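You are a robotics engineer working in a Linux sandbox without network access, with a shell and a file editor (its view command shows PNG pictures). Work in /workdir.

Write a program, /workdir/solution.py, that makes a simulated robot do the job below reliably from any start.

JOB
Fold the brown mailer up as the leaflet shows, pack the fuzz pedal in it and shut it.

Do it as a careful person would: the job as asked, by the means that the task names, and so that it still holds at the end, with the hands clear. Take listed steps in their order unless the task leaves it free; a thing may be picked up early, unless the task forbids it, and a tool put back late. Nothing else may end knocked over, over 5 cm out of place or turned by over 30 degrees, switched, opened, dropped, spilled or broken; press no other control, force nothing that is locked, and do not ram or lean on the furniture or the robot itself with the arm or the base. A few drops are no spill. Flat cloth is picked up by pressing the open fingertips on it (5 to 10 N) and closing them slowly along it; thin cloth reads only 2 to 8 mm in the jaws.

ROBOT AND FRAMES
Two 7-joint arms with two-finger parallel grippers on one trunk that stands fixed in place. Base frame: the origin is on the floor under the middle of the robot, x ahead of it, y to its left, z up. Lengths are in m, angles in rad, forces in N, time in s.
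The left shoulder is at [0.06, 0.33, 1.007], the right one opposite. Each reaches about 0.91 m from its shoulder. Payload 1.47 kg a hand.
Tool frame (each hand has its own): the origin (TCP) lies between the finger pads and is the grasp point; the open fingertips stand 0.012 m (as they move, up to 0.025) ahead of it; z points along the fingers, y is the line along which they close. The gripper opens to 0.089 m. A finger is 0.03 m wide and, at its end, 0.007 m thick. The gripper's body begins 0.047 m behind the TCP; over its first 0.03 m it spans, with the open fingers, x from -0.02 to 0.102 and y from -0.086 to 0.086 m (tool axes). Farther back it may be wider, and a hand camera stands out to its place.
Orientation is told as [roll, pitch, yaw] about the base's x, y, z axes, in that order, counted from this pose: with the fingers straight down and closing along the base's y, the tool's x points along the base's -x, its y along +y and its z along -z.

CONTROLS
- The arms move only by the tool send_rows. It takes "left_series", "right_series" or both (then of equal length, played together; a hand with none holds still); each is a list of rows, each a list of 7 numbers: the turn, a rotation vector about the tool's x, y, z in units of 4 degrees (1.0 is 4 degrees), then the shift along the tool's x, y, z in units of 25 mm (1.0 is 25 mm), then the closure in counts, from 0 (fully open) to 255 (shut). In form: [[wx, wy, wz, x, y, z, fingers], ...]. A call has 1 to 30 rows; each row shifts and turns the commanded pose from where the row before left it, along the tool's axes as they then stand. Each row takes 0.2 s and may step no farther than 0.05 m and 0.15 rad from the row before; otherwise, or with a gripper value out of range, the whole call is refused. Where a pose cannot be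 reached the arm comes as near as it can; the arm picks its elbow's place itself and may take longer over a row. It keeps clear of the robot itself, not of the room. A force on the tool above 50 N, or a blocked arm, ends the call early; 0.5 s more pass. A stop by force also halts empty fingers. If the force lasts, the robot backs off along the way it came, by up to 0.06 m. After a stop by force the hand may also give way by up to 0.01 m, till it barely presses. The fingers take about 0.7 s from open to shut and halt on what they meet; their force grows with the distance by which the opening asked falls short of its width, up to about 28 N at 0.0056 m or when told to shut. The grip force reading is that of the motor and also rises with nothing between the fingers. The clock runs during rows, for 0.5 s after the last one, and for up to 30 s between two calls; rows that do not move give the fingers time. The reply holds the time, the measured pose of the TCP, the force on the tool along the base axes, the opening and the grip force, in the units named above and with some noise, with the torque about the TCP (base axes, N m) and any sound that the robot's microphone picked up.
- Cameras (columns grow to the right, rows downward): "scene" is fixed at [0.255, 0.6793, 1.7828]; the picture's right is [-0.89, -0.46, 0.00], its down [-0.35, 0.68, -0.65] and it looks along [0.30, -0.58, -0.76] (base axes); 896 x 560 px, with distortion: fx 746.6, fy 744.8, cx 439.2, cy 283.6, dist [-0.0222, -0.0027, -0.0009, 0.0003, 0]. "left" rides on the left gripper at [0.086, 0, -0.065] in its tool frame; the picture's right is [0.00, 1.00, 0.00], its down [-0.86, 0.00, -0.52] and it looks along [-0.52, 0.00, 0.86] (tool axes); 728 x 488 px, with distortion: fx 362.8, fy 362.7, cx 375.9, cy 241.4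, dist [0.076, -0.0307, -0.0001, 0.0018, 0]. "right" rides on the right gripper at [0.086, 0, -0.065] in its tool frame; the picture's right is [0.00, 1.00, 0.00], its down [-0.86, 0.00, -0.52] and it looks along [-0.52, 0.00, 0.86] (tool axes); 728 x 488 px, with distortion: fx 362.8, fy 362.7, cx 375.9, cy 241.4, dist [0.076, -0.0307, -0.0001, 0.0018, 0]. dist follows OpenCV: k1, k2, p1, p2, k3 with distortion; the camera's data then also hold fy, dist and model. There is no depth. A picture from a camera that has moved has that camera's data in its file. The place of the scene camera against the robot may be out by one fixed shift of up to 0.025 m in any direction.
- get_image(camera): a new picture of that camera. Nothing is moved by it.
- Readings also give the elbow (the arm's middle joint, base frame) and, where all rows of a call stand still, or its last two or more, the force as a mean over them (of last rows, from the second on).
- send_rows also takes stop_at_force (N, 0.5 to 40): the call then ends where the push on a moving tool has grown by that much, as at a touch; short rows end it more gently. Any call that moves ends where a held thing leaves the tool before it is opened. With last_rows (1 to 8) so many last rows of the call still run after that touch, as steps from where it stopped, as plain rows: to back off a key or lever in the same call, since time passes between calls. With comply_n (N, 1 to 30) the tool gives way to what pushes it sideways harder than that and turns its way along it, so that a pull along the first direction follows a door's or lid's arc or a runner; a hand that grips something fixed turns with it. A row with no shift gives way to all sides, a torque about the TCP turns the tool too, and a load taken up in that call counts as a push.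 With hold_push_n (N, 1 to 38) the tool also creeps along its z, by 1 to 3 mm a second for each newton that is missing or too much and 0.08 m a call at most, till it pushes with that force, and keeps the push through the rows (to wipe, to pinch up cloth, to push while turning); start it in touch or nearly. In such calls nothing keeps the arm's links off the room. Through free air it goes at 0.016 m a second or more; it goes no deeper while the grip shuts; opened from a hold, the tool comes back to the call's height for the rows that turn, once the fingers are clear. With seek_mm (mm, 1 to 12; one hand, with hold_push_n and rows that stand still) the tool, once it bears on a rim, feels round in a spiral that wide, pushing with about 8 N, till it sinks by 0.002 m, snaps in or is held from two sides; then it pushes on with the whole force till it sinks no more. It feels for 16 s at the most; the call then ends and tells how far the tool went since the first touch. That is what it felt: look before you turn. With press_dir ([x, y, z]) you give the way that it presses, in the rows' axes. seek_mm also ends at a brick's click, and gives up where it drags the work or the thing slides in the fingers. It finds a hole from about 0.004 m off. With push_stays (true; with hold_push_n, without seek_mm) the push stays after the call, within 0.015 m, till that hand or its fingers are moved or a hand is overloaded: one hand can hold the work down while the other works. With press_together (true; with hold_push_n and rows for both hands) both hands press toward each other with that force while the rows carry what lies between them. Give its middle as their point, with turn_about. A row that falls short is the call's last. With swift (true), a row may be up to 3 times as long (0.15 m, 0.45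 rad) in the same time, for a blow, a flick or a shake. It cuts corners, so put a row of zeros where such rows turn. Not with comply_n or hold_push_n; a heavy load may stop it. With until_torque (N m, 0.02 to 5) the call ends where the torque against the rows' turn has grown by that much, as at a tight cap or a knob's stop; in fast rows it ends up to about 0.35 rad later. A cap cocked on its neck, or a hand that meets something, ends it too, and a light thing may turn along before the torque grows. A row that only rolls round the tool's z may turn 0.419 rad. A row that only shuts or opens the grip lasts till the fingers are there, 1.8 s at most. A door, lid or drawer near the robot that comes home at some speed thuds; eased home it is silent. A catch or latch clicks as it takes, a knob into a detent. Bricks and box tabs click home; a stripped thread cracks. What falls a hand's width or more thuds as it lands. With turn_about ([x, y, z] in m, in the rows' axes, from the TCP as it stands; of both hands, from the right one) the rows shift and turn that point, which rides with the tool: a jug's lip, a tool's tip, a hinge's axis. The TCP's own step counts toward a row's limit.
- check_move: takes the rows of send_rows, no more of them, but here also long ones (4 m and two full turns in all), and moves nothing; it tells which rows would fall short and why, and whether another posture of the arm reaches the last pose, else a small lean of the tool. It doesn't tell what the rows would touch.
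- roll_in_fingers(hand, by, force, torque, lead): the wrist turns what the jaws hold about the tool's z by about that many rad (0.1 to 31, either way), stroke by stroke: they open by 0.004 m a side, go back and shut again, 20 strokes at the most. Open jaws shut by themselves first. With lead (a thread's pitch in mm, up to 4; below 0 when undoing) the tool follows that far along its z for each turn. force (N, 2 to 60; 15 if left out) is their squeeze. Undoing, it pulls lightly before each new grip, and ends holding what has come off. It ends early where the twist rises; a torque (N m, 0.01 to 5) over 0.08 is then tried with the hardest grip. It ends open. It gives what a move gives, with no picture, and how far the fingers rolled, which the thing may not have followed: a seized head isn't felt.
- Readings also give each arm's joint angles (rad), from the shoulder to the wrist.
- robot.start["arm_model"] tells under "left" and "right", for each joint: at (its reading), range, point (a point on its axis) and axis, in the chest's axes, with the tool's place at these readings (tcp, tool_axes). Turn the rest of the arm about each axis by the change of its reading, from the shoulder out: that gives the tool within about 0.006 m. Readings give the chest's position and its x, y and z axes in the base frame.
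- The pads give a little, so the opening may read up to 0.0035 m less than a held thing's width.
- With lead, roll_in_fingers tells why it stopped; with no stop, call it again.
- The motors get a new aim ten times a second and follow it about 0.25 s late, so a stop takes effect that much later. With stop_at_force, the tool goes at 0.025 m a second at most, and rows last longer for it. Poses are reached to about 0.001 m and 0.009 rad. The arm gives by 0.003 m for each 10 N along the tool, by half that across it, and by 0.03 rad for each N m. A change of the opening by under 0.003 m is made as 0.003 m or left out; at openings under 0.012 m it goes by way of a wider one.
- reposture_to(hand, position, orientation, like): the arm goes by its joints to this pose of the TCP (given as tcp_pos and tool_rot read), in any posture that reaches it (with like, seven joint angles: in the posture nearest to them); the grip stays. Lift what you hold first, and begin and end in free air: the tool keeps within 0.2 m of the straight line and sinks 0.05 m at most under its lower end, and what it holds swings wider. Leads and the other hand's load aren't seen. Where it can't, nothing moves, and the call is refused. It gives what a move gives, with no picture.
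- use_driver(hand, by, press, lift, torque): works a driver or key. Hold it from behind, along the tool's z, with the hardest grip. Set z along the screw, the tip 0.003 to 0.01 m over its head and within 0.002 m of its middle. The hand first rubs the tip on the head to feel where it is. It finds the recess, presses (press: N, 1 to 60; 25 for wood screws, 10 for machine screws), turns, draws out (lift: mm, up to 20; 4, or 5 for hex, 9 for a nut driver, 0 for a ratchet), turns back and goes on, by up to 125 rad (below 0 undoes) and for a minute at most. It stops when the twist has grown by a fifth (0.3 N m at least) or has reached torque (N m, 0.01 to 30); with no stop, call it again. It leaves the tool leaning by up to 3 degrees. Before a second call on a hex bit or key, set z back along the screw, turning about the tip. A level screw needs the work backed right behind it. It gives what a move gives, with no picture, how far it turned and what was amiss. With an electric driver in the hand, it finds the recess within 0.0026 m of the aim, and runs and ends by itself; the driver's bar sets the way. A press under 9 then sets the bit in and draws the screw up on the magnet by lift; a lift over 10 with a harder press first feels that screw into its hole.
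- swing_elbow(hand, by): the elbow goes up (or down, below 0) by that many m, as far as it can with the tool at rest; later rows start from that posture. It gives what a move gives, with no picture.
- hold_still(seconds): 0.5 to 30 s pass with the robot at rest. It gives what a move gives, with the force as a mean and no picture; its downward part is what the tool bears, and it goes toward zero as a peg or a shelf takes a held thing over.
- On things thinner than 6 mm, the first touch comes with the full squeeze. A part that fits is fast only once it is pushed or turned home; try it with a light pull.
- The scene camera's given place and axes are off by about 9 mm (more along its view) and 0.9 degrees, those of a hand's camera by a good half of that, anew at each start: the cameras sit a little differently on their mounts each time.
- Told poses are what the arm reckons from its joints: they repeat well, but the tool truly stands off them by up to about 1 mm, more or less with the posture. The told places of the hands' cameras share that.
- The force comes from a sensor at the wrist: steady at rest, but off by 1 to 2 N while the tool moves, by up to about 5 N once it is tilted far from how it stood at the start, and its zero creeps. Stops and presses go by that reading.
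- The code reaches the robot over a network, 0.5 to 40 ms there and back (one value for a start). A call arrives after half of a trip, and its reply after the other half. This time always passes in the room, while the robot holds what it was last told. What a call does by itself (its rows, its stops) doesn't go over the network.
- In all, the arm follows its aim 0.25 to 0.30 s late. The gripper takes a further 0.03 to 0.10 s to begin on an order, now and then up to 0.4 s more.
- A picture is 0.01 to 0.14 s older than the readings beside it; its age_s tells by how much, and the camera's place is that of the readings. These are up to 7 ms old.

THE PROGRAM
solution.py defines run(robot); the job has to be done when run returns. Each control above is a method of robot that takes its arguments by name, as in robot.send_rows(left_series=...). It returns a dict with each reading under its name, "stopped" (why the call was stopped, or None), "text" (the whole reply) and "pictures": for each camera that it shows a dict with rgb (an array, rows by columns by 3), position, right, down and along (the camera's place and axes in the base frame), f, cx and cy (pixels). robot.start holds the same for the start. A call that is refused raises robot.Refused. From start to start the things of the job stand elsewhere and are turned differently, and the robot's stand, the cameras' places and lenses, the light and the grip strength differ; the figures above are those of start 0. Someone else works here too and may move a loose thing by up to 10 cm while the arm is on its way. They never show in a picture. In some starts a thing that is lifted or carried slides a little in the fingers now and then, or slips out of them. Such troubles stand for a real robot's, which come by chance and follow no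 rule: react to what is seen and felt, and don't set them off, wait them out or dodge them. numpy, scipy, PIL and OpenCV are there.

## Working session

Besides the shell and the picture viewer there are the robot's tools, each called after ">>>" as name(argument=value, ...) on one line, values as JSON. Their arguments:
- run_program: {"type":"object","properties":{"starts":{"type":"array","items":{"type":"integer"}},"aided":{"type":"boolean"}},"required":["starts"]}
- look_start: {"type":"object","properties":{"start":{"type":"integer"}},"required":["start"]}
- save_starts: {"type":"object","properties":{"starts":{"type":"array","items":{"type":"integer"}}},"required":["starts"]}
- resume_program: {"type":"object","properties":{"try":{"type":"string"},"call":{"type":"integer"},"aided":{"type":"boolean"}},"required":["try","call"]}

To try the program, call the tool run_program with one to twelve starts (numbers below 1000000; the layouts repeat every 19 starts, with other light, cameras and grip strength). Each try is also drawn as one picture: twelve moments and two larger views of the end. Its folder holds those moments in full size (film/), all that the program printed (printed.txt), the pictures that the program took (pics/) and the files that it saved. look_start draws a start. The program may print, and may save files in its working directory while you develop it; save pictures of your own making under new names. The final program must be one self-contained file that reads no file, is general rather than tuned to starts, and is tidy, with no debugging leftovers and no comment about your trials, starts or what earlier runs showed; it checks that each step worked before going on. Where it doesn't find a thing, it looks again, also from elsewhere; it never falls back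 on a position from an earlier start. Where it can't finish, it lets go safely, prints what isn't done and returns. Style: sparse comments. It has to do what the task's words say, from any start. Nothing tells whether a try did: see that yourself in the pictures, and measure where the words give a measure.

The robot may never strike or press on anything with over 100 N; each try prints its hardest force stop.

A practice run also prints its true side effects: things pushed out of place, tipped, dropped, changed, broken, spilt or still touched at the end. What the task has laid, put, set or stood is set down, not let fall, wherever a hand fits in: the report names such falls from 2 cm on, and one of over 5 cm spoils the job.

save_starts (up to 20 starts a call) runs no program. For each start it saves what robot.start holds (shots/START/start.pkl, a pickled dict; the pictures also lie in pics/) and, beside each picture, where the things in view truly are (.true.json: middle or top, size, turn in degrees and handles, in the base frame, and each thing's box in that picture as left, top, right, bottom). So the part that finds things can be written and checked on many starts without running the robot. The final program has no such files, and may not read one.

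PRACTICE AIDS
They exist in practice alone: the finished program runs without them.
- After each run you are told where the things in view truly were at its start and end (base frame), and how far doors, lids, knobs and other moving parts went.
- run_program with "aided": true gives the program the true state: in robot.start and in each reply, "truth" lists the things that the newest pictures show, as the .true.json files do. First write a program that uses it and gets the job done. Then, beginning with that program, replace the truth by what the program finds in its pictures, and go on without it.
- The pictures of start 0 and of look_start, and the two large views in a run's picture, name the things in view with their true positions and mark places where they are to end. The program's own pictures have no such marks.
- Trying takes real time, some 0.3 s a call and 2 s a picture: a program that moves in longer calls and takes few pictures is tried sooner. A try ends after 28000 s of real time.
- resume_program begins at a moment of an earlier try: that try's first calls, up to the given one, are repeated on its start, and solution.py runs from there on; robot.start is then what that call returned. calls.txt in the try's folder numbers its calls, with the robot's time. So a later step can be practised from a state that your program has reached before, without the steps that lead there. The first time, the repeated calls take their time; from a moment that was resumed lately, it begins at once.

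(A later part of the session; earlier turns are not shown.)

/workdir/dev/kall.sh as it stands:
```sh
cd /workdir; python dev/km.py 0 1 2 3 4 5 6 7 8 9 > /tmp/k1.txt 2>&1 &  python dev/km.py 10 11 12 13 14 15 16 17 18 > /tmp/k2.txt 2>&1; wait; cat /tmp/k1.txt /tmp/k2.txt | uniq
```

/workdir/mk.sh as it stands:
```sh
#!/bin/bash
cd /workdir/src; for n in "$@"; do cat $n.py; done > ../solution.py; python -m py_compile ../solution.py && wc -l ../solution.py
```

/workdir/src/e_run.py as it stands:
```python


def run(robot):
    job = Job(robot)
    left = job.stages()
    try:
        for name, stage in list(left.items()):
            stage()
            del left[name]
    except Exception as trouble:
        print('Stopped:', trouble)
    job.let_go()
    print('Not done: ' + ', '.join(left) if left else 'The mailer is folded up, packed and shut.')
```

```bash
cd /workdir; cat dev/km.py
```

```text
"""kinematic mock: python dev/km.py LAYOUT..."""
import sys,time,pickle,numpy as np
G={}; exec(''.join(open(f'/workdir/src/{n}.py').read() for n in ('a_base','b_see','c_eyes','d_job')),G); globals().update(G)
LAY=pickle.load(open('/workdir/dev/layouts.pkl','rb'))
def stack():
    f=sys._getframe(1); names=[]
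    while f: names.append(f.f_code.co_name); f=f.f_back
    return names
STEPS=('slide','clear_way','lay_out','crease_back','fold_front','fold_back','hold','fold_ears','roll','square_back','seat','open_lid','pack','fold_tuck','fold_wing','shut')
def step():
    n=stack(); return ('see ' if 'see' in n or 'overlook' in n else '')+next((s for s in n if s in STEPS),'-')
def seg(a,b,c,d):
    t=np.linspace(0,1,8)[:,None]; return np.linalg.norm((a+t*(b-a))[:,None]-(c+t*(d-c))[None],axis=2).min()
class Mock:
    class Refused(Exception): pass
    def __init__(s,k):
        st=pickle.load(open(f'/workdir/shots/{k}/start.pkl','rb')); s.st={k:st[k] for k in('arm_model','chest position')}
        s.arm={h:Arm(st['arm_model'][h],np.array(st['chest position'])) for h in HAND.values()}; s.q={h:np.array(st[h+'_joint angles']) for h in s.arm}
        s.cmd={h:s.arm[h].forward(s.q[h])[:2] for h in s.arm}; s.w={h:0.0889 for h in s.arm}; s.t=0; s.room={}; s.rep={}; s.near={}; s.start=s.reply()
    def reply(s,stopped=None,text=''):
        r=dict(s.st,stopped=stopped,text=text,time_s=s.t)
        for h in s.arm: r.update({h+'_tcp_pos':s.cmd[h][0],h+'_tool_rot':Rotation.from_matrix(s.cmd[h][1]@DOWN).as_euler('xyz'),h+'_grip_width':s.w[h],h+'_joint angles':s.q[h],h+'_contact_force':np.zeros(3)})
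        return r
    def poses(s,h,rows):
        p,R=s.cmd[h]
        for r in np.array(rows): p=p+R@r[3:6]*0.025; R=R@spin(np.radians(4*r[:3])); yield p,R,r[6]
    def check_move(s,**k): return {'text':''}
    def send_rows(s,stop_at_force=None,**k):
        (h,rows),=k.items(); h=h[:-7]; n=stack(); key=step()+'/'+h[0]; a=s.arm[h]
        for i,(p,R,g) in enumerate(list(s.poses(h,rows))):
            s.t+=0.2; s.cmd[h]=p,R; s.q[h],el=a.follow(s.q[h],(p,R),12); room=-1 if el is None else min(*(s.q[h]-a.range[:,0]),*(a.range[:,1]-s.q[h]))
            if room<s.room.get(key,(0.3,))[0]: s.room[key]=(room,s.q[h].round(1))
            s.w[h]=0.0889*(1-g/255) if g<254 else 0.043 if 'pick' in n or 'carry' in n else 0.0094 if n[2]=='roll_over' else 0.003
            if stop_at_force==4 and (p+R[:,2]*0.0123)[2]<0.733: return s.reply(f'in row {i+1} as much as was asked')
            if i%3==0:
                L=[]
                for o in s.arm:
                    pp,RR,P,_=s.arm[o].forward(s.q[o]); L.append([(P[3],P[5]),(P[5],pp-0.11*RR[:,2])])
                d=min(seg(*x,*y) for x in L[0] for y in L[1])
                if d<0.15: s.near[key]=min(d,s.near.get(key,1))
        s.t+=0.5
        return s.reply(text='click' if n[2]=='roll_over' and 0.78<(p+R[:,2]*0.0244)[2]<0.79 and g>254 and h==s.job_side() and len(rows)<9 and R[2,2]<-0.95 else '')
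    def job_side(s): return HAND[-s.job.holder]
    def reposture_to(s,hand,position,orientation,like):
        R=Rotation.from_euler('xyz',orientation).as_matrix()@DOWN; s.cmd[hand]=np.array(position),R; s.q[hand],room=s.arm[hand].follow(like,s.cmd[hand],40); s.t+=3
        if 'approach' in stack(): s.rep[step()+'/'+hand[0]]=s.rep.get(step()+'/'+hand[0],0)+1
        return s.reply()
for k in map(int,sys.argv[1:]):
    edge,ym,m,yaw,p,py=LAY[k]; r=Mock(k); j=r.job=Job(r); e=j.eyes; t=time.time()
    e.state.update(x=m[0],y=m[1],yaw=yaw); e.edge=edge; e.mat=[[edge+0.024,ym-0.226],[edge+0.424,ym+0.226]]; e.pedal=Frame((*p,0.73),turn(Z,py))
    e.shoot=lambda s:1; e.find_mailer=e.find_mat=lambda *a,**k:True; e.calibrate=lambda s:setattr(e,'calibrated',True)
    def fp(shots):
        if 'pack' in stack() and 'pick' not in stack() and 'move_pedal' not in stack(): e.pedal=j.box
        return True
    e.find_pedal=fp; slide=j.slide
    def sl(goal):
        ov=j.overlook
        def o(side):
            b=j.box; part=min(1,150/(norm(b.local(goal.origin))+1),66/(abs(wrap(goal.yaw-b.yaw))+0.1)); b=b.toward(goal,part); e.state.update(x=b.origin[0],y=b.origin[1],yaw=b.yaw,z=0.73); ov(side)
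        j.overlook=o
        try: slide(goal)
        finally: del j.overlook
    j.slide=sl; mp=j.move_pedal
    def mp2(side,spot,pitch): print('   pedal',HAND[side][0],e.pedal.origin[:2].round(3),round(e.pedal.yaw),'->',spot.origin[:2].round(3),round(spot.yaw),'pitch',pitch,'spare',round(j.room()(spot))) if 'pack' not in stack() else print('   restage',pitch); mp(side,spot,pitch)
    j.move_pedal=mp2
    try: j.work(); end='ok'
    except Trouble as x: end=str(x)
    print(f'== {k} {end} t{r.t:.0f} cpu{time.time()-t:.0f} rep',sum(r.rep.values()))
    print('   room',' '.join(f'{a}={b[0]:.2f}{str(b[1].tolist()).replace(chr(32),str()) if b[0]<0.1 else ""}' for a,b in r.room.items() if b[0]<0.2),'| near',' '.join(f'{a}={b:.2f}' for a,b in r.near.items()),flush=True)
```

```bash
cd /workdir; sed -i "s/try: j.work(); end='ok'/try: [s() for s in j.stages().values()]; j.let_go(); end='ok'/" dev/km.py; time bash dev/kall.sh | cut -c1-220
```

```text
== 0 ok t765 cpu6 rep 23
   room fold_front/r=0.20 see -/r=0.18 | near roll/l=0.15
   pedal r [0.682 0.021] 100 -> [ 0.7   -0.053] 30 pitch 14 spare 30
== 1 ok t818 cpu7 rep 23
   room crease_back/r=0.05[-0.8,-0.6,2.1,2.5,-0.1,0.2,3.0] | near roll/r=0.15
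== 2 ok t836 cpu7 rep 22
   room  | near 
== 3 ok t767 cpu6 rep 22
   room  | near 
   pedal r [ 0.676 -0.148] 35 -> [ 0.75  -0.153] 0 pitch 14 spare 28
   restage 14
== 4 ok t800 cpu7 rep 20
   room crease_back/r=0.05[-0.9,-0.5,2.1,2.6,-0.2,0.1,3.0] | near 
   pedal r [ 0.608 -0.153] 12 -> [ 0.715 -0.153] 60 pitch 0 spare 25
== 5 ok t792 cpu7 rep 23
   room  | near 
== 6 ok t765 cpu7 rep 23
   room  | near 
   pedal r [ 0.644 -0.131] 76 -> [ 0.705 -0.153] 60 pitch 0 spare 24
== 7 ok t785 cpu7 rep 20
   room crease_back/r=0.19 | near 
   pedal r [0.771 0.002] -41 -> [ 0.765 -0.003] 30 pitch 20 spare 9
   restage 14
== 8 ok t872 cpu8 rep 25
   room fold_ears/l=0.12 roll/l=0.14 | near 
   restage 14
== 9 ok t796 cpu7 rep 25
   room crease_back/r=0.13 see -/r=0.06[-0.3,0.8,1.4,1.4,2.4,-1.6,-0.5] fold_front/r=0.13 fold_ears/l=0.17 | near 
   pedal r [ 0.707 -0.193] -35 -> [ 0.78  -0.203] 60 pitch 14 spare 33
   restage 14
== 10 ok t804 cpu7 rep 19
   room crease_back/r=0.14 see -/r=0.10 | near 
   pedal r [ 0.588 -0.091] -22 -> [ 0.685 -0.103] 0 pitch 0 spare 26
== 11 ok t843 cpu7 rep 23
   room  | near 
   restage 28
== 12 ok t858 cpu7 rep 23
   room fold_ears/l=0.15 roll/l=0.16 | near 
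   pedal r [ 0.597 -0.142] 108 -> [ 0.68  -0.153] 30 pitch 0 spare 31
== 13 ok t805 cpu7 rep 22
   room  | near 
   pedal r [ 0.582 -0.154] -1 -> [ 0.68  -0.153] -60 pitch 0 spare 39
== 14 ok t850 cpu7 rep 24
   room  | near 
   restage 20
== 15 ok t849 cpu8 rep 21
   room crease_back/r=0.05[-0.9,-0.5,2.1,2.6,-0.2,0.1,3.0] | near 
   pedal r [0.596 0.067] 15 -> [ 0.7   -0.003] 30 pitch 14 spare 30
   restage 14
== 16 ok t832 cpu8 rep 23
   room fold_ears/l=0.15 roll/l=0.16 | near 
   pedal r [ 0.686 -0.204] -141 -> [0.67  0.157] 30 pitch 14 spare 21
== 17 ok t799 cpu7 rep 23
   room fold_front/r=0.20 see -/r=0.18 | near roll/l=0.15
   pedal r [ 0.656 -0.048] 100 -> [ 0.73  -0.053] 30 pitch 14 spare 31
   restage 14
== 18 ok t834 cpu8 rep 22
   room crease_back/r=0.05[-0.8,-0.6,2.1,2.5,-0.1,0.2,3.0] | near roll/r=0.15
real	1m8.618s
user	2m13.776s
sys	0m0.217s
```

```bash
cd /workdir; ./mk.sh a_base b_see c_eyes d_job y_log z5; cp -r src src_048
```

```text
1470 ../solution.py
```

>>> run_program(starts=[20,21,26,28,29,31,32,33,46,55,53,56], aided=true)

```text
start 20: the program ran to its end; ended at 602 s after 374 calls; force stops 0; side effects: none; picture: runs/048_start20/film.png
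truly, at the start (base frame, m): brown mailer middle [0.459, 0.183, 0.732], turned -73.0 degrees; fuzz pedal middle [0.682, 0.021, 0.745], turned 100.0 degrees; brown mailer inside top [0.463, 0.184, 0.733], turned -73.0 degrees; brown mailer left back ear middle [0.499, 0.291, 0.732], turned to 0.0 degrees (shut 90.0, open 0.0); black piano key middle [0.447, 0.436, 0.744], turned -88.0 degrees; brown mailer left wall top middle [0.419, 0.311, 0.732], turned to -0.0 degrees (shut 90.0, open 0.0); brown mailer left inner wall middle [0.41, 0.34, 0.732], turned to 0.0 degrees (shut 90.0, open 0.0); brown mailer left outer wall middle [0.428, 0.282, 0.732], turned to -0.0 degrees (shut 90.0, open 0.0); brown mailer left lid wing middle [0.569, 0.305, 0.732], turned to -0.0 degrees (shut 90.0, open 0.0); brown mailer right inner wall middle [0.509, 0.026, 0.732], turned to 0.0 degrees (shut 90.0, open 0.0); g piano key middle [0.459, 0.488, 0.738], turned -93.0 degrees; key rail middle [0.615, 0.42, 0.739], turned -2.0 degrees; brown mailer left front ear middle [0.365, 0.249, 0.732], turned to -0.0 degrees (shut 90.0, open 0.0); brown mailer right wall top middle [0.5, 0.055, 0.732], turned to -0.0 degrees (shut 90.0, open 0.0); brown mailer back wall middle [0.528, 0.204, 0.732], turned to -0.1 degrees (shut 90.0, open 0.0); brown mailer lid middle [0.594, 0.225, 0.732], turned to -0.0 degrees (shut 90.0, open 0.0)
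truly, at the end (base frame, m): brown mailer middle [0.446, 0.184, 0.731], turned -90.0 degrees; fuzz pedal middle [0.698, -0.049, 0.745], turned 30.0 degrees; brown mailer inside top [0.45, 0.184, 0.733], turned -90.0 degrees; brown mailer left lid wing middle [0.532, 0.268, 0.819], turned to 0.4 degrees (shut 90.0, open 0.0); brown mailer tuck flap middle [0.56, 0.184, 0.879], turned to 1.2 degrees (shut 90.0, open 0.0); brown mailer left wall top middle [0.446, 0.256, 0.787], turned to 80.6 degrees (shut 90.0, open 0.0); brown mailer lid middle [0.532, 0.184, 0.819], turned to 1.7 degrees (shut 90.0, open 0.0); brown mailer left outer wall middle [0.446, 0.26, 0.759], turned to 89.5 degrees (shut 90.0, open 0.0); brown mailer left inner wall middle [0.446, 0.253, 0.761], turned to 98.6 degrees (shut 90.0, open 0.0); brown mailer left back ear middle [0.485, 0.257, 0.763], turned to 89.1 degrees (shut 90.0, open 0.0); brown mailer left front ear middle [0.421, 0.256, 0.757], turned to 89.3 degrees (shut 90.0, open 0.0); black piano key middle [0.447, 0.436, 0.744], turned -88.0 degrees; g piano key middle [0.459, 0.488, 0.738], turned -93.0 degrees; brown mailer front wall middle [0.402, 0.184, 0.759], turned to 89.9 degrees (shut 90.0, open 0.0); brown mailer back wall middle [0.502, 0.184, 0.756], turned to 63.5 degrees (shut 90.0, open 0.0); e piano key middle [0.459, 0.54, 0.738], turned -87.0 degrees
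truly, parts that move: brown mailer left back ear turns from 90 (shut) to 0 (open) degrees: 0 at the start, -3.6 to 146.4 on the way, 89.1 at the end; brown mailer left wall top turns from 90 (shut) to 0 (open) degrees: -0 at the start, -0 to 99.1 on the way, 80.6 at the end; brown mailer left inner wall turns from 90 (shut) to 0 (open) degrees: 0 at the start, 0 to 102.6 on the way, 98.6 at the end; brown mailer left outer wall turns from 90 (shut) to 0 (open) degrees: -0 at the start, -0 to 90.5 on the way, 89.5 at the end; brown mailer left lid wing turns from 90 (shut) to 0 (open) degrees: -0 at the start, -0 to 0.6 on the way, 0.4 at the end; brown mailer right inner wall turns from 90 (shut) to 0 (open) degrees: 0 at the start, -0.1 to 10.5 on the way, 1.9 at the end; brown mailer left front ear turns from 90 (shut) to 0 (open) degrees: -0 at the start, -8.7 to 149.7 on the way, 89.3 at the end; brown mailer right wall top turns from 90 (shut) to 0 (open) degrees: -0 at the start, -0.1 to 87.2 on the way, 45.4 at the end
[273] Could not yet roll over the right wall: the right wall is not rolled over
[289] Could not yet roll over the right wall: the right wall has sprung back half rolled
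[299] Could not yet roll over the right wall: the right wall has sprung back half rolled
[309] Could not yet roll over the right wall: the right wall has sprung back half rolled
[313] TROUBLE could not roll over the right wall

start 21: the program ran to its end; ended at 918 s after 573 calls; force stops 0; side effects: none; picture: runs/048_start21/film.png
truly, at the start (base frame, m): brown mailer middle [0.529, 0.031, 0.732], turned 141.0 degrees; fuzz pedal middle [0.624, -0.17, 0.745], turned 11.0 degrees; brown mailer inside top [0.527, 0.027, 0.733], turned 141.0 degrees; brown mailer right front ear middle [0.502, 0.142, 0.732], turned to -0.0 degrees (shut 90.0, open 0.0); brown mailer right wall top middle [0.425, 0.115, 0.732], turned to -0.0 degrees (shut 90.0, open 0.0); brown mailer right outer wall middle [0.449, 0.095, 0.732], turned to -0.0 degrees (shut 90.0, open 0.0); brown mailer right inner wall middle [0.401, 0.134, 0.732], turned to 0.0 degrees (shut 90.0, open 0.0); brown mailer tuck flap middle [0.399, -0.131, 0.732], turned to 0.0 degrees (shut 90.0, open 0.0); brown mailer front wall middle [0.574, 0.086, 0.732], turned to -0.0 degrees (shut 90.0, open 0.0); brown mailer left lid wing middle [0.506, -0.132, 0.732], turned to -0.0 degrees (shut 90.0, open 0.0); brown mailer lid middle [0.441, -0.08, 0.732], turned to -0.0 degrees (shut 90.0, open 0.0); brown mailer right back ear middle [0.415, 0.033, 0.732], turned to -0.0 degrees (shut 90.0, open 0.0); key rail middle [0.565, 0.32, 0.739], turned -2.0 degrees; black piano key middle [0.397, 0.336, 0.744], turned -88.0 degrees; brown mailer back wall middle [0.484, -0.025, 0.732], turned to -0.1 degrees (shut 90.0, open 0.0); brown mailer right lid wing middle [0.375, -0.027, 0.732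], turned to -0.0 degrees (shut 90.0, open 0.0)
truly, at the end (base frame, m): brown mailer middle [0.435, 0.019, 0.731], turned -91.0 degrees; fuzz pedal middle [0.433, 0.018, 0.748], turned -91.0 degrees; brown mailer inside top [0.439, 0.019, 0.733], turned -91.0 degrees; black piano key middle [0.397, 0.336, 0.744], turned -88.0 degrees; g piano key middle [0.409, 0.388, 0.738], turned -93.0 degrees; e piano key middle [0.409, 0.44, 0.738], turned -87.0 degrees; b piano key middle [0.409, 0.492, 0.738], turned -93.0 degrees; key rail middle [0.565, 0.32, 0.739], turned -2.0 degrees; brown mailer left wall top middle [0.436, 0.092, 0.786], turned to 93.8 degrees (shut 90.0, open 0.0); brown mailer left outer wall middle [0.436, 0.095, 0.759], turned to 89.5 degrees (shut 90.0, open 0.0); brown mailer left inner wall middle [0.436, 0.088, 0.759], turned to 85.4 degrees (shut 90.0, open 0.0); brown mailer left lid wing middle [0.438, 0.082, 0.765], turned to 95.6 degrees (shut 90.0, open 0.0); brown mailer right wall top middle [0.434, -0.053, 0.786], turned to 93.4 degrees (shut 90.0, open 0.0); keybed frame middle [0.589, 0.57, 0.747], turned -90.0 degrees; brown mailer right outer wall middle [0.434, -0.057, 0.759], turned to 89.5 degrees (shut 90.0, open 0.0); brown mailer right front ear middle [0.409, -0.053, 0.757], turned to 89.3 degrees (shut 90.0, open 0.0)
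truly, parts that move: brown mailer right front ear turns from 90 (shut) to 0 (open) degrees: -0 at the start, -14.4 to 146.1 on the way, 89.3 at the end; brown mailer right wall top turns from 90 (shut) to 0 (open) degrees: -0 at the start, -0.1 to 98.9 on the way, 93.4 at the end; brown mailer right outer wall turns from 90 (shut) to 0 (open) degrees: -0 at the start, -0.1 to 90.5 on the way, 89.5 at the end; brown mailer right inner wall turns from 90 (shut) to 0 (open) degrees: 0 at the start, -0.1 to 106.6 on the way, 85.8 at the end; brown mailer tuck flap turns from 90 (shut) to 0 (open) degrees: 0 at the start, -1.5 to 109.5 on the way, 88 at the end; brown mailer front wall turns from 90 (shut) to 0 (open) degrees: -0 at the start, -0 to 141.8 on the way, 89.3 at the end; brown mailer left lid wing turns from 90 (shut) to 0 (open) degrees: -0 at the start, -0 to 172 on the way, 95.6 at the end; brown mailer lid turns from 90 (shut) to 0 (open) degrees: -0 at the start, -86.2 to 91.5 on the way, 91.5 at the end
[477] END ok 918.0

start 26: the program ran to its end; ended at 890 s after 548 calls; force stops 0; side effects: none; picture: runs/048_start26/film.png
truly, at the start (base frame, m): brown mailer middle [0.583, 0.098, 0.732], turned -55.0 degrees; fuzz pedal middle [0.644, -0.131, 0.745], turned 76.0 degrees; brown mailer inside top [0.586, 0.1, 0.733], turned -55.0 degrees; brown mailer right front ear middle [0.578, -0.017, 0.732], turned to -0.0 degrees (shut 90.0, open 0.0); brown mailer right inner wall middle [0.677, -0.037, 0.732], turned to 0.0 degrees (shut 90.0, open 0.0); brown mailer right wall top middle [0.66, -0.013, 0.732], turned to -0.0 degrees (shut 90.0, open 0.0); brown mailer left inner wall middle [0.489, 0.232, 0.732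], turned to 0.0 degrees (shut 90.0, open 0.0); brown mailer left front ear middle [0.474, 0.132, 0.732], turned to -0.0 degrees (shut 90.0, open 0.0); brown mailer left wall top middle [0.506, 0.208, 0.732], turned to -0.0 degrees (shut 90.0, open 0.0); brown mailer left outer wall middle [0.524, 0.183, 0.732], turned to -0.0 degrees (shut 90.0, open 0.0); brown mailer right outer wall middle [0.642, 0.013, 0.732], turned to -0.0 degrees (shut 90.0, open 0.0); black piano key middle [0.497, 0.336, 0.744], turned -88.0 degrees; brown mailer front wall middle [0.525, 0.057, 0.732], turned to -0.0 degrees (shut 90.0, open 0.0); brown mailer left back ear middle [0.588, 0.212, 0.732], turned to 0.0 degrees (shut 90.0, open 0.0); g piano key middle [0.509, 0.388, 0.738], turned -93.0 degrees; brown mailer right back ear middle [0.692, 0.063, 0.732], turned to -0.0 degrees (shut 90.0, open 0.0)
truly, at the end (base frame, m): brown mailer middle [0.498, 0.021, 0.731], turned -88.0 degrees; fuzz pedal middle [0.496, 0.021, 0.748], turned -88.0 degrees; brown mailer inside top [0.502, 0.021, 0.733], turned -88.0 degrees; black piano key middle [0.497, 0.336, 0.744], turned -88.0 degrees; g piano key middle [0.509, 0.388, 0.738], turned -93.0 degrees; e piano key middle [0.509, 0.44, 0.738], turned -87.0 degrees; brown mailer left wall top middle [0.496, 0.093, 0.786], turned to 93.8 degrees (shut 90.0, open 0.0); key rail middle [0.665, 0.32, 0.739], turned -2.0 degrees; brown mailer left outer wall middle [0.496, 0.097, 0.759], turned to 89.5 degrees (shut 90.0, open 0.0); brown mailer left lid wing middle [0.498, 0.083, 0.765], turned to 95.4 degrees (shut 90.0, open 0.0); brown mailer right wall top middle [0.5, -0.052, 0.786], turned to 93.7 degrees (shut 90.0, open 0.0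); brown mailer right front ear middle [0.475, -0.053, 0.757], turned to 89.3 degrees (shut 90.0, open 0.0); brown mailer right outer wall middle [0.5, -0.055, 0.759], turned to 89.5 degrees (shut 90.0, open 0.0); brown mailer right inner wall middle [0.5, -0.048, 0.759], turned to 85.5 degrees (shut 90.0, open 0.0); brown mailer right lid wing middle [0.502, -0.042, 0.765], turned to 94.3 degrees (shut 90.0, open 0.0); brown mailer right back ear middle [0.525, -0.051, 0.757], turned to 89.3 degrees (shut 90.0, open 0.0)
truly, parts that move: brown mailer right front ear turns from 90 (shut) to 0 (open) degrees: -0 at the start, -8.7 to 145.8 on the way, 89.3 at the end; brown mailer right inner wall turns from 90 (shut) to 0 (open) degrees: 0 at the start, 0 to 108.5 on the way, 85.5 at the end; brown mailer right wall top turns from 90 (shut) to 0 (open) degrees: -0 at the start, -0 to 99.2 on the way, 93.7 at the end; brown mailer left inner wall turns from 90 (shut) to 0 (open) degrees: 0 at the start, 0 to 108.1 on the way, 85.4 at the end; brown mailer left front ear turns from 90 (shut) to 0 (open) degrees: -0 at the start, -8.7 to 147.2 on the way, 89.3 at the end; brown mailer left wall top turns from 90 (shut) to 0 (open) degrees: -0 at the start, -0.1 to 99 on the way, 93.8 at the end; brown mailer left outer wall turns from 90 (shut) to 0 (open) degrees: -0 at the start, -0 to 90.5 on the way, 89.5 at the end; brown mailer right outer wall turns from 90 (shut) to 0 (open) degrees: -0 at the start, -0.1 to 90.5 on the way, 89.5 at the end
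[457] END ok 889.7

start 28: the program ran to its end; ended at 948 s after 590 calls; force stops 0; side effects: none; picture: runs/048_start28/film.png
truly, at the start (base frame, m): brown mailer middle [0.574, 0.036, 0.732], turned -61.0 degrees; fuzz pedal middle [0.769, -0.068, 0.745], turned -4.0 degrees; brown mailer inside top [0.577, 0.038, 0.733], turned -61.0 degrees; brown mailer left back ear middle [0.591, 0.15, 0.732], turned to 0.0 degrees (shut 90.0, open 0.0); brown mailer left lid wing middle [0.656, 0.178, 0.732], turned to -0.0 degrees (shut 90.0, open 0.0); brown mailer left wall top middle [0.509, 0.154, 0.732], turned to -0.0 degrees (shut 90.0, open 0.0); brown mailer left inner wall middle [0.494, 0.18, 0.732], turned to 0.0 degrees (shut 90.0, open 0.0); brown mailer left outer wall middle [0.524, 0.127, 0.732], turned to -0.0 degrees (shut 90.0, open 0.0); brown mailer lid middle [0.697, 0.105, 0.732], turned to -0.0 degrees (shut 90.0, open 0.0); brown mailer back wall middle [0.636, 0.071, 0.732], turned to -0.1 degrees (shut 90.0, open 0.0); brown mailer tuck flap middle [0.755, 0.137, 0.732], turned to 0.0 degrees (shut 90.0, open 0.0); brown mailer left front ear middle [0.468, 0.083, 0.732], turned to -0.0 degrees (shut 90.0, open 0.0); key rail middle [0.665, 0.42, 0.739], turned -2.0 degrees; black piano key middle [0.497, 0.436, 0.744], turned -88.0 degrees; brown mailer front wall middle [0.511, 0.002, 0.732], turned to -0.0 degrees (shut 90.0, open 0.0); brown mailer right front ear middle [0.556, -0.077, 0.732], turned to -0.0 degrees (shut 90.0, open 0.0)
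truly, at the end (base frame, m): brown mailer middle [0.487, 0.086, 0.731], turned -92.0 degrees; fuzz pedal middle [0.482, 0.086, 0.748], turned -92.0 degrees; brown mailer inside top [0.491, 0.086, 0.733], turned -92.0 degrees; black piano key middle [0.497, 0.436, 0.744], turned -88.0 degrees; brown mailer left wall top middle [0.49, 0.158, 0.786], turned to 93.4 degrees (shut 90.0, open 0.0); g piano key middle [0.509, 0.488, 0.738], turned -93.0 degrees; brown mailer left outer wall middle [0.49, 0.162, 0.759], turned to 89.5 degrees (shut 90.0, open 0.0); brown mailer left lid wing middle [0.492, 0.148, 0.765], turned to 95.4 degrees (shut 90.0, open 0.0); brown mailer left inner wall middle [0.49, 0.155, 0.759], turned to 85.8 degrees (shut 90.0, open 0.0); e piano key middle [0.509, 0.54, 0.738], turned -87.0 degrees; brown mailer lid middle [0.488, 0.086, 0.785], turned to 91.4 degrees (shut 90.0, open 0.0); b piano key middle [0.509, 0.592, 0.738], turned -93.0 degrees; key rail middle [0.665, 0.42, 0.739], turned -2.0 degrees; brown mailer tuck flap middle [0.446, 0.087, 0.759], turned to 88.1 degrees (shut 90.0, open 0.0); brown mailer front wall middle [0.443, 0.087, 0.759], turned to 89.4 degrees (shut 90.0, open 0.0); brown mailer back wall middle [0.531, 0.084, 0.759], turned to 91.0 degrees (shut 90.0, open 0.0)
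truly, parts that move: brown mailer left back ear turns from 90 (shut) to 0 (open) degrees: 0 at the start, -2.8 to 142.4 on the way, 89.3 at the end; brown mailer left lid wing turns from 90 (shut) to 0 (open) degrees: -0 at the start, -0 to 172 on the way, 95.4 at the end; brown mailer left wall top turns from 90 (shut) to 0 (open) degrees: -0 at the start, -0 to 99.1 on the way, 93.4 at the end; brown mailer left inner wall turns from 90 (shut) to 0 (open) degrees: 0 at the start, 0 to 108.8 on the way, 85.8 at the end; brown mailer left outer wall turns from 90 (shut) to 0 (open) degrees: -0 at the start, -0 to 90.5 on the way, 89.5 at the end; brown mailer lid turns from 90 (shut) to 0 (open) degrees: -0 at the start, -87.3 to 91.5 on the way, 91.4 at the end; brown mailer back wall turns from 90 (shut) to 0 (open) degrees: -0.1 at the start, -0.1 to 137.1 on the way, 91 at the end; brown mailer tuck flap turns from 90 (shut) to 0 (open) degrees: 0 at the start, -1.6 to 122.2 on the way, 88.1 at the end
[495] END ok 947.9

start 29: the program ran to its end; ended at 154 s after 100 calls; force stops 0; side effects: none; picture: runs/048_start29/film.png
truly, at the start (base frame, m): brown mailer middle [0.493, -0.113, 0.732], turned -103.0 degrees; fuzz pedal middle [0.707, -0.193, 0.748], turned -35.0 degrees; brown mailer inside top [0.497, -0.114, 0.733], turned -103.0 degrees; brown mailer right inner wall middle [0.458, -0.274, 0.732], turned to -0.0 degrees (shut 90.0, open 0.0); brown mailer right wall top middle [0.464, -0.245, 0.732], turned to -0.0 degrees (shut 90.0, open 0.0); brown mailer right outer wall middle [0.471, -0.214, 0.732], turned to 0.0 degrees (shut 90.0, open 0.0); brown mailer right back ear middle [0.542, -0.218, 0.731],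 turned to 0.0 degrees (shut 90.0, open 0.0); brown mailer right front ear middle [0.405, -0.187, 0.732], turned to 0.0 degrees (shut 90.0, open 0.0); brown mailer left front ear middle [0.445, -0.009, 0.732], turned to -0.0 degrees (shut 90.0, open 0.0); brown mailer right lid wing middle [0.613, -0.226, 0.732], turned to 0.0 degrees (shut 90.0, open 0.0); brown mailer left inner wall middle [0.529, 0.047, 0.732], turned to -0.0 degrees (shut 90.0, open 0.0); brown mailer left wall top middle [0.522, 0.018, 0.732], turned to -0.0 degrees (shut 90.0, open 0.0); brown mailer left outer wall middle [0.516, -0.012, 0.732], turned to -0.0 degrees (shut 90.0, open 0.0); brown mailer front wall middle [0.424, -0.098, 0.732], turned to 0.0 degrees (shut 90.0, open 0.0); brown mailer back wall middle [0.563, -0.129, 0.732], turned to 0.0 degrees (shut 90.0, open 0.0); black piano key middle [0.497, 0.286, 0.744], turned -88.0 degrees
truly, at the end (base frame, m): brown mailer middle [0.498, -0.116, 0.732], turned -102.0 degrees; fuzz pedal middle [0.713, -0.193, 0.748], turned -34.0 degrees; brown mailer inside top [0.502, -0.117, 0.733], turned -102.0 degrees; g piano key middle [0.509, 0.338, 0.738], turned -93.0 degrees; e piano key middle [0.509, 0.39, 0.738], turned -87.0 degrees; black piano key middle [0.497, 0.286, 0.744], turned -88.0 degrees; b piano key middle [0.509, 0.442, 0.738], turned -93.0 degrees; brown mailer right inner wall middle [0.465, -0.277, 0.732], turned to -0.0 degrees (shut 90.0, open 0.0); brown mailer right wall top middle [0.471, -0.247, 0.732], turned to -0.0 degrees (shut 90.0, open 0.0); low c piano key middle [0.509, 0.494, 0.738], turned -87.0 degrees; brown mailer right outer wall middle [0.477, -0.217, 0.732], turned to 0.0 degrees (shut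 90.0, open 0.0); brown mailer right front ear middle [0.411, -0.191, 0.732], turned to 0.0 degrees (shut 90.0, open 0.0); brown mailer right back ear middle [0.548, -0.219, 0.732], turned to 0.0 degrees (shut 90.0, open 0.0); f piano key middle [0.509, 0.546, 0.738], turned -92.0 degrees; brown mailer right lid wing middle [0.619, -0.227, 0.732], turned to 0.1 degrees (shut 90.0, open 0.0); high c piano key middle [0.509, 0.598, 0.738], turned -87.0 degrees
truly, parts that move: brown mailer right inner wall turns from 90 (shut) to 0 (open) degrees: -0 at the start, -0 to -0 on the way, -0 at the end; brown mailer right wall top turns from 90 (shut) to 0 (open) degrees: -0 at the start, -0 to -0 on the way, -0 at the end; brown mailer right outer wall turns from 90 (shut) to 0 (open) degrees: 0 at the start, 0 to 0 on the way, 0 at the end; brown mailer right back ear turns from 90 (shut) to 0 (open) degrees: 0 at the start, 0 to 0 on the way, 0 at the end; brown mailer right front ear turns from 90 (shut) to 0 (open) degrees: 0 at the start, 0 to 0 on the way, 0 at the end; brown mailer left front ear turns from 90 (shut) to 0 (open) degrees: -0 at the start, -0 to -0 on the way, 0 at the end; brown mailer right lid wing turns from 90 (shut) to 0 (open) degrees: 0 at the start, 0 to 0.1 on the way, 0.1 at the end; brown mailer left inner wall turns from 90 (shut) to 0 (open) degrees: -0 at the start, -0 to -0 on the way, -0 at the end
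[18] Could not yet slide the blank to the table's edge: a finger has landed on something beside the pedal
[41] Could not yet slide the blank to the table's edge: a finger has landed on something beside the pedal
[64] Could not yet slide the blank to the table's edge: a finger has landed on something beside the pedal
[87] Could not yet slide the blank to the table's edge: a finger has landed on something beside the pedal
[92] TROUBLE could not slide the blank to the table's edge

start 31: the program ran to its end; ended at 998 s after 608 calls; force stops 1, the hardest at 50 N; side effects: none; picture: runs/048_start31/film.png
truly, at the start (base frame, m): brown mailer middle [0.567, 0.166, 0.732], turned 149.0 degrees; fuzz pedal middle [0.773, -0.009, 0.745], turned -16.0 degrees; brown mailer inside top [0.565, 0.163, 0.733], turned 149.0 degrees; brown mailer tuck flap middle [0.46, -0.012, 0.732], turned to 0.0 degrees (shut 90.0, open 0.0); brown mailer lid middle [0.494, 0.045, 0.732], turned to -0.0 degrees (shut 90.0, open 0.0); brown mailer left lid wing middle [0.566, 0.002, 0.732], turned to -0.0 degrees (shut 90.0, open 0.0); brown mailer right lid wing middle [0.422, 0.088, 0.732], turned to -0.0 degrees (shut 90.0, open 0.0); brown mailer back wall middle [0.53, 0.105, 0.732], turned to -0.1 degrees (shut 90.0, open 0.0); brown mailer left back ear middle [0.609, 0.059, 0.732], turned to 0.0 degrees (shut 90.0, open 0.0); brown mailer right front ear middle [0.525, 0.273, 0.732], turned to -0.0 degrees (shut 90.0, open 0.0); brown mailer right inner wall middle [0.426, 0.251, 0.732], turned to 0.0 degrees (shut 90.0, open 0.0); brown mailer right wall top middle [0.452, 0.235, 0.732], turned to -0.0 degrees (shut 90.0, open 0.0); brown mailer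 right outer wall middle [0.478, 0.219, 0.732], turned to -0.0 degrees (shut 90.0, open 0.0); black piano key middle [0.447, 0.486, 0.744], turned -88.0 degrees; brown mailer right back ear middle [0.453, 0.153, 0.732], turned to -0.0 degrees (shut 90.0, open 0.0); brown mailer front wall middle [0.603, 0.227, 0.732], turned to -0.0 degrees (shut 90.0, open 0.0)
truly, at the end (base frame, m): brown mailer middle [0.448, 0.138, 0.731], turned -91.0 degrees; fuzz pedal middle [0.446, 0.138, 0.748], turned -90.0 degrees; brown mailer inside top [0.452, 0.138, 0.733], turned -91.0 degrees; brown mailer left wall top middle [0.449, 0.211, 0.786], turned to 93.8 degrees (shut 90.0, open 0.0); brown mailer left outer wall middle [0.449, 0.214, 0.759], turned to 89.5 degrees (shut 90.0, open 0.0); brown mailer left lid wing middle [0.451, 0.201, 0.765], turned to 94.9 degrees (shut 90.0, open 0.0); brown mailer left inner wall middle [0.449, 0.207, 0.759], turned to 85.4 degrees (shut 90.0, open 0.0); black piano key middle [0.447, 0.486, 0.744], turned -88.0 degrees; brown mailer lid middle [0.449, 0.138, 0.785], turned to 91.5 degrees (shut 90.0, open 0.0); g piano key middle [0.459, 0.538, 0.738], turned -93.0 degrees; brown mailer tuck flap middle [0.407, 0.138, 0.759], turned to 88.0 degrees (shut 90.0, open 0.0); brown mailer front wall middle [0.404, 0.139, 0.759], turned to 89.4 degrees (shut 90.0, open 0.0); brown mailer back wall middle [0.492, 0.138, 0.759], turned to 91.0 degrees (shut 90.0, open 0.0); key rail middle [0.615, 0.47, 0.739], turned -2.0 degrees; e piano key middle [0.459, 0.59, 0.738], turned -87.0 degrees; brown mailer right wall top middle [0.447, 0.065, 0.786], turned to 93.9 degrees (shut 90.0, open 0.0)
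truly, parts that move: brown mailer tuck flap turns from 90 (shut) to 0 (open) degrees: 0 at the start, -1.6 to 108.5 on the way, 88 at the end; brown mailer lid turns from 90 (shut) to 0 (open) degrees: -0 at the start, -86 to 91.5 on the way, 91.5 at the end; brown mailer left lid wing turns from 90 (shut) to 0 (open) degrees: -0 at the start, -0 to 172 on the way, 94.9 at the end; brown mailer right lid wing turns from 90 (shut) to 0 (open) degrees: -0 at the start, -0 to 172 on the way, 95.4 at the end; brown mailer back wall turns from 90 (shut) to 0 (open) degrees: -0.1 at the start, -0.1 to 137.5 on the way, 91 at the end; brown mailer left back ear turns from 90 (shut) to 0 (open) degrees: 0 at the start, -3.4 to 144.4 on the way, 89.3 at the end; brown mailer right front ear turns from 90 (shut) to 0 (open) degrees: -0 at the start, -10.6 to 145.9 on the way, 89.3 at the end; brown mailer right inner wall turns from 90 (shut) to 0 (open) degrees: 0 at the start, 0 to 108.5 on the way, 85.4 at the end
[30] Could not yet slide the blank to the table's edge: the left hand was stopped: stopped in row 3 (left hand): the force on the tool passed its limit at 50 N (the readings are from after the stop); the c
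[510] END ok 998.2

start 32: the program ran to its end; ended at 966 s after 605 calls; force stops 0; side effects: none; picture: runs/048_start32/film.png
truly, at the start (base frame, m): brown mailer middle [0.488, -0.015, 0.732], turned -78.0 degrees; fuzz pedal middle [0.597, -0.142, 0.747], turned 108.0 degrees; brown mailer inside top [0.492, -0.014, 0.733], turned -78.0 degrees; brown mailer right front ear middle [0.438, -0.119, 0.732], turned to -0.0 degrees (shut 90.0, open 0.0); brown mailer right wall top middle [0.515, -0.147, 0.732], turned to -0.0 degrees (shut 90.0, open 0.0); brown mailer right inner wall middle [0.521, -0.176, 0.732], turned to -0.0 degrees (shut 90.0, open 0.0); brown mailer right outer wall middle [0.509, -0.117, 0.732], turned to -0.0 degrees (shut 90.0, open 0.0); brown mailer left wall top middle [0.46, 0.116, 0.732], turned to -0.0 degrees (shut 90.0, open 0.0); brown mailer left inner wall middle [0.454, 0.146, 0.732], turned to -0.0 degrees (shut 90.0, open 0.0); brown mailer left outer wall middle [0.467, 0.086, 0.732], turned to -0.0 degrees (shut 90.0, open 0.0); brown mailer front wall middle [0.418, -0.03, 0.732], turned to -0.0 degrees (shut 90.0, open 0.0); brown mailer left front ear middle [0.401, 0.06, 0.732], turned to -0.0 degrees (shut 90.0, open 0.0); brown mailer left back ear middle [0.537, 0.088, 0.732], turned to 0.0 degrees (shut 90.0, open 0.0); brown mailer right back ear middle [0.575, -0.09, 0.731], turned to -0.0 degrees (shut 90.0, open 0.0); brown mailer left lid wing middle [0.609, 0.096, 0.732], turned to 0.0 degrees (shut 90.0, open 0.0); brown mailer back wall middle [0.558, -0.001, 0.732], turned to -0.0 degrees (shut 90.0, open 0.0)
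truly, at the end (base frame, m): brown mailer middle [0.441, 0.017, 0.731], turned -90.0 degrees; fuzz pedal middle [0.438, 0.017, 0.748], turned 90.0 degrees; brown mailer inside top [0.445, 0.017, 0.733], turned -90.0 degrees; black piano key middle [0.397, 0.336, 0.744], turned -88.0 degrees; g piano key middle [0.409, 0.388, 0.738], turned -93.0 degrees; e piano key middle [0.409, 0.44, 0.738], turned -87.0 degrees; b piano key middle [0.409, 0.492, 0.738], turned -93.0 degrees; key rail middle [0.565, 0.32, 0.739], turned -2.0 degrees; brown mailer left wall top middle [0.441, 0.089, 0.786], turned to 93.8 degrees (shut 90.0, open 0.0); brown mailer left outer wall middle [0.441, 0.093, 0.759], turned to 89.5 degrees (shut 90.0, open 0.0); brown mailer left lid wing middle [0.443, 0.08, 0.765], turned to 94.3 degrees (shut 90.0, open 0.0); brown mailer left inner wall middle [0.441, 0.085, 0.759], turned to 85.5 degrees (shut 90.0, open 0.0); brown mailer right wall top middle [0.442, -0.056, 0.786], turned to 93.8 degrees (shut 90.0, open 0.0); keybed frame middle [0.589, 0.57, 0.747], turned -90.0 degrees; brown mailer right outer wall middle [0.442, -0.059, 0.759], turned to 89.5 degrees (shut 90.0, open 0.0); brown mailer right front ear middle [0.416, -0.056, 0.757], turned to 89.3 degrees (shut 90.0, open 0.0)
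truly, parts that move: brown mailer right front ear turns from 90 (shut) to 0 (open) degrees: -0 at the start, -10.9 to 149.1 on the way, 89.3 at the end; brown mailer right wall top turns from 90 (shut) to 0 (open) degrees: -0 at the start, -0 to 99.4 on the way, 93.8 at the end; brown mailer right inner wall turns from 90 (shut) to 0 (open) degrees: -0 at the start, -0 to 108.3 on the way, 85.5 at the end; brown mailer right outer wall turns from 90 (shut) to 0 (open) degrees: -0 at the start, -0.1 to 90.5 on the way, 89.5 at the end; brown mailer left wall top turns from 90 (shut) to 0 (open) degrees: -0 at the start, -0.1 to 99.1 on the way, 93.8 at the end; brown mailer left inner wall turns from 90 (shut) to 0 (open) degrees: -0 at the start, -0.1 to 104.2 on the way, 85.5 at the end; brown mailer left outer wall turns from 90 (shut) to 0 (open) degrees: -0 at the start, -0.3 to 90.5 on the way, 89.5 at the end; brown mailer front wall turns from 90 (shut) to 0 (open) degrees: -0 at the start, -0 to 140.2 on the way, 89.3 at the end
[232] Could not yet roll over the left wall: the left wall is not rolled over
[506] END ok 966.5

start 33: the program ran to its end; ended at 915 s after 567 calls; force stops 0; side effects: none; picture: runs/048_start33/film.png
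truly, at the start (base frame, m): brown mailer middle [0.483, 0.05, 0.732], turned -23.0 degrees; fuzz pedal middle [0.582, -0.154, 0.745], turned -1.0 degrees; brown mailer inside top [0.484, 0.054, 0.733], turned -23.0 degrees; brown mailer tuck flap middle [0.563, 0.241, 0.732], turned to 0.0 degrees (shut 90.0, open 0.0); key rail middle [0.565, 0.32, 0.739], turned -2.0 degrees; brown mailer lid middle [0.537, 0.181, 0.732], turned to -0.0 degrees (shut 90.0, open 0.0); brown mailer right lid wing middle [0.615, 0.148, 0.732], turned to -0.0 degrees (shut 90.0, open 0.0); brown mailer left lid wing middle [0.46, 0.213, 0.732], turned to -0.0 degrees (shut 90.0, open 0.0); brown mailer back wall middle [0.51, 0.116, 0.732], turned to -0.1 degrees (shut 90.0, open 0.0); brown mailer right back ear middle [0.594, 0.079, 0.732], turned to -0.0 degrees (shut 90.0, open 0.0); brown mailer front wall middle [0.455, -0.016, 0.732], turned to -0.0 degrees (shut 90.0, open 0.0); brown mailer right front ear middle [0.54, -0.05, 0.732], turned to -0.0 degrees (shut 90.0, open 0.0); brown mailer left back ear middle [0.426, 0.15, 0.732], turned to 0.0 degrees (shut 90.0, open 0.0); black piano key middle [0.397, 0.336, 0.744], turned -88.0 degrees; brown mailer left front ear middle [0.372, 0.021, 0.732], turned to -0.0 degrees (shut 90.0, open 0.0); brown mailer right outer wall middle [0.578, 0.01, 0.732], turned to -0.0 degrees (shut 90.0, open 0.0)
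truly, at the end (base frame, m): brown mailer middle [0.433, 0.015, 0.731], turned -92.0 degrees; fuzz pedal middle [0.431, 0.017, 0.748], turned -91.0 degrees; brown mailer inside top [0.437, 0.015, 0.733], turned -92.0 degrees; black piano key middle [0.397, 0.336, 0.744], turned -88.0 degrees; g piano key middle [0.409, 0.388, 0.738], turned -93.0 degrees; e piano key middle [0.409, 0.44, 0.738], turned -87.0 degrees; b piano key middle [0.409, 0.492, 0.738], turned -93.0 degrees; low c piano key middle [0.409, 0.544, 0.738], turned -87.0 degrees; brown mailer left wall top middle [0.436, 0.088, 0.786], turned to 93.8 degrees (shut 90.0, open 0.0); f piano key middle [0.409, 0.596, 0.738], turned -92.0 degrees; brown mailer left outer wall middle [0.436, 0.091, 0.759], turned to 89.5 degrees (shut 90.0, open 0.0); brown mailer left inner wall middle [0.436, 0.084, 0.759], turned to 85.4 degrees (shut 90.0, open 0.0); brown mailer left lid wing middle [0.437, 0.077, 0.765], turned to 95.5 degrees (shut 90.0, open 0.0); brown mailer right wall top middle [0.431, -0.058, 0.786], turned to 93.6 degrees (shut 90.0, open 0.0); brown mailer right outer wall middle [0.431, -0.061, 0.759], turned to 89.5 degrees (shut 90.0, open 0.0); brown mailer right back ear middle [0.456, -0.058, 0.757], turned to 89.3 degrees (shut 90.0, open 0.0)
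truly, parts that move: brown mailer tuck flap turns from 90 (shut) to 0 (open) degrees: 0 at the start, -1.6 to 120.6 on the way, 88.1 at the end; brown mailer lid turns from 90 (shut) to 0 (open) degrees: -0 at the start, -86.8 to 91.5 on the way, 91.4 at the end; brown mailer right lid wing turns from 90 (shut) to 0 (open) degrees: -0 at the start, -0 to 172 on the way, 95.4 at the end; brown mailer left lid wing turns from 90 (shut) to 0 (open) degrees: -0 at the start, -0 to 172 on the way, 95.5 at the end; brown mailer back wall turns from 90 (shut) to 0 (open) degrees: -0.1 at the start, -0.1 to 137 on the way, 91 at the end; brown mailer right back ear turns from 90 (shut) to 0 (open) degrees: -0 at the start, -3 to 139.5 on the way, 89.3 at the end; brown mailer front wall turns from 90 (shut) to 0 (open) degrees: -0 at the start, -0 to 141.6 on the way, 89.4 at the end; brown mailer right front ear turns from 90 (shut) to 0 (open) degrees: -0 at the start, -13.8 to 148.6 on the way, 89.3 at the end
[473] END ok 915.4

start 46: the program ran to its end; ended at 957 s after 607 calls; force stops 0; side effects: none; picture: runs/048_start46/film.png
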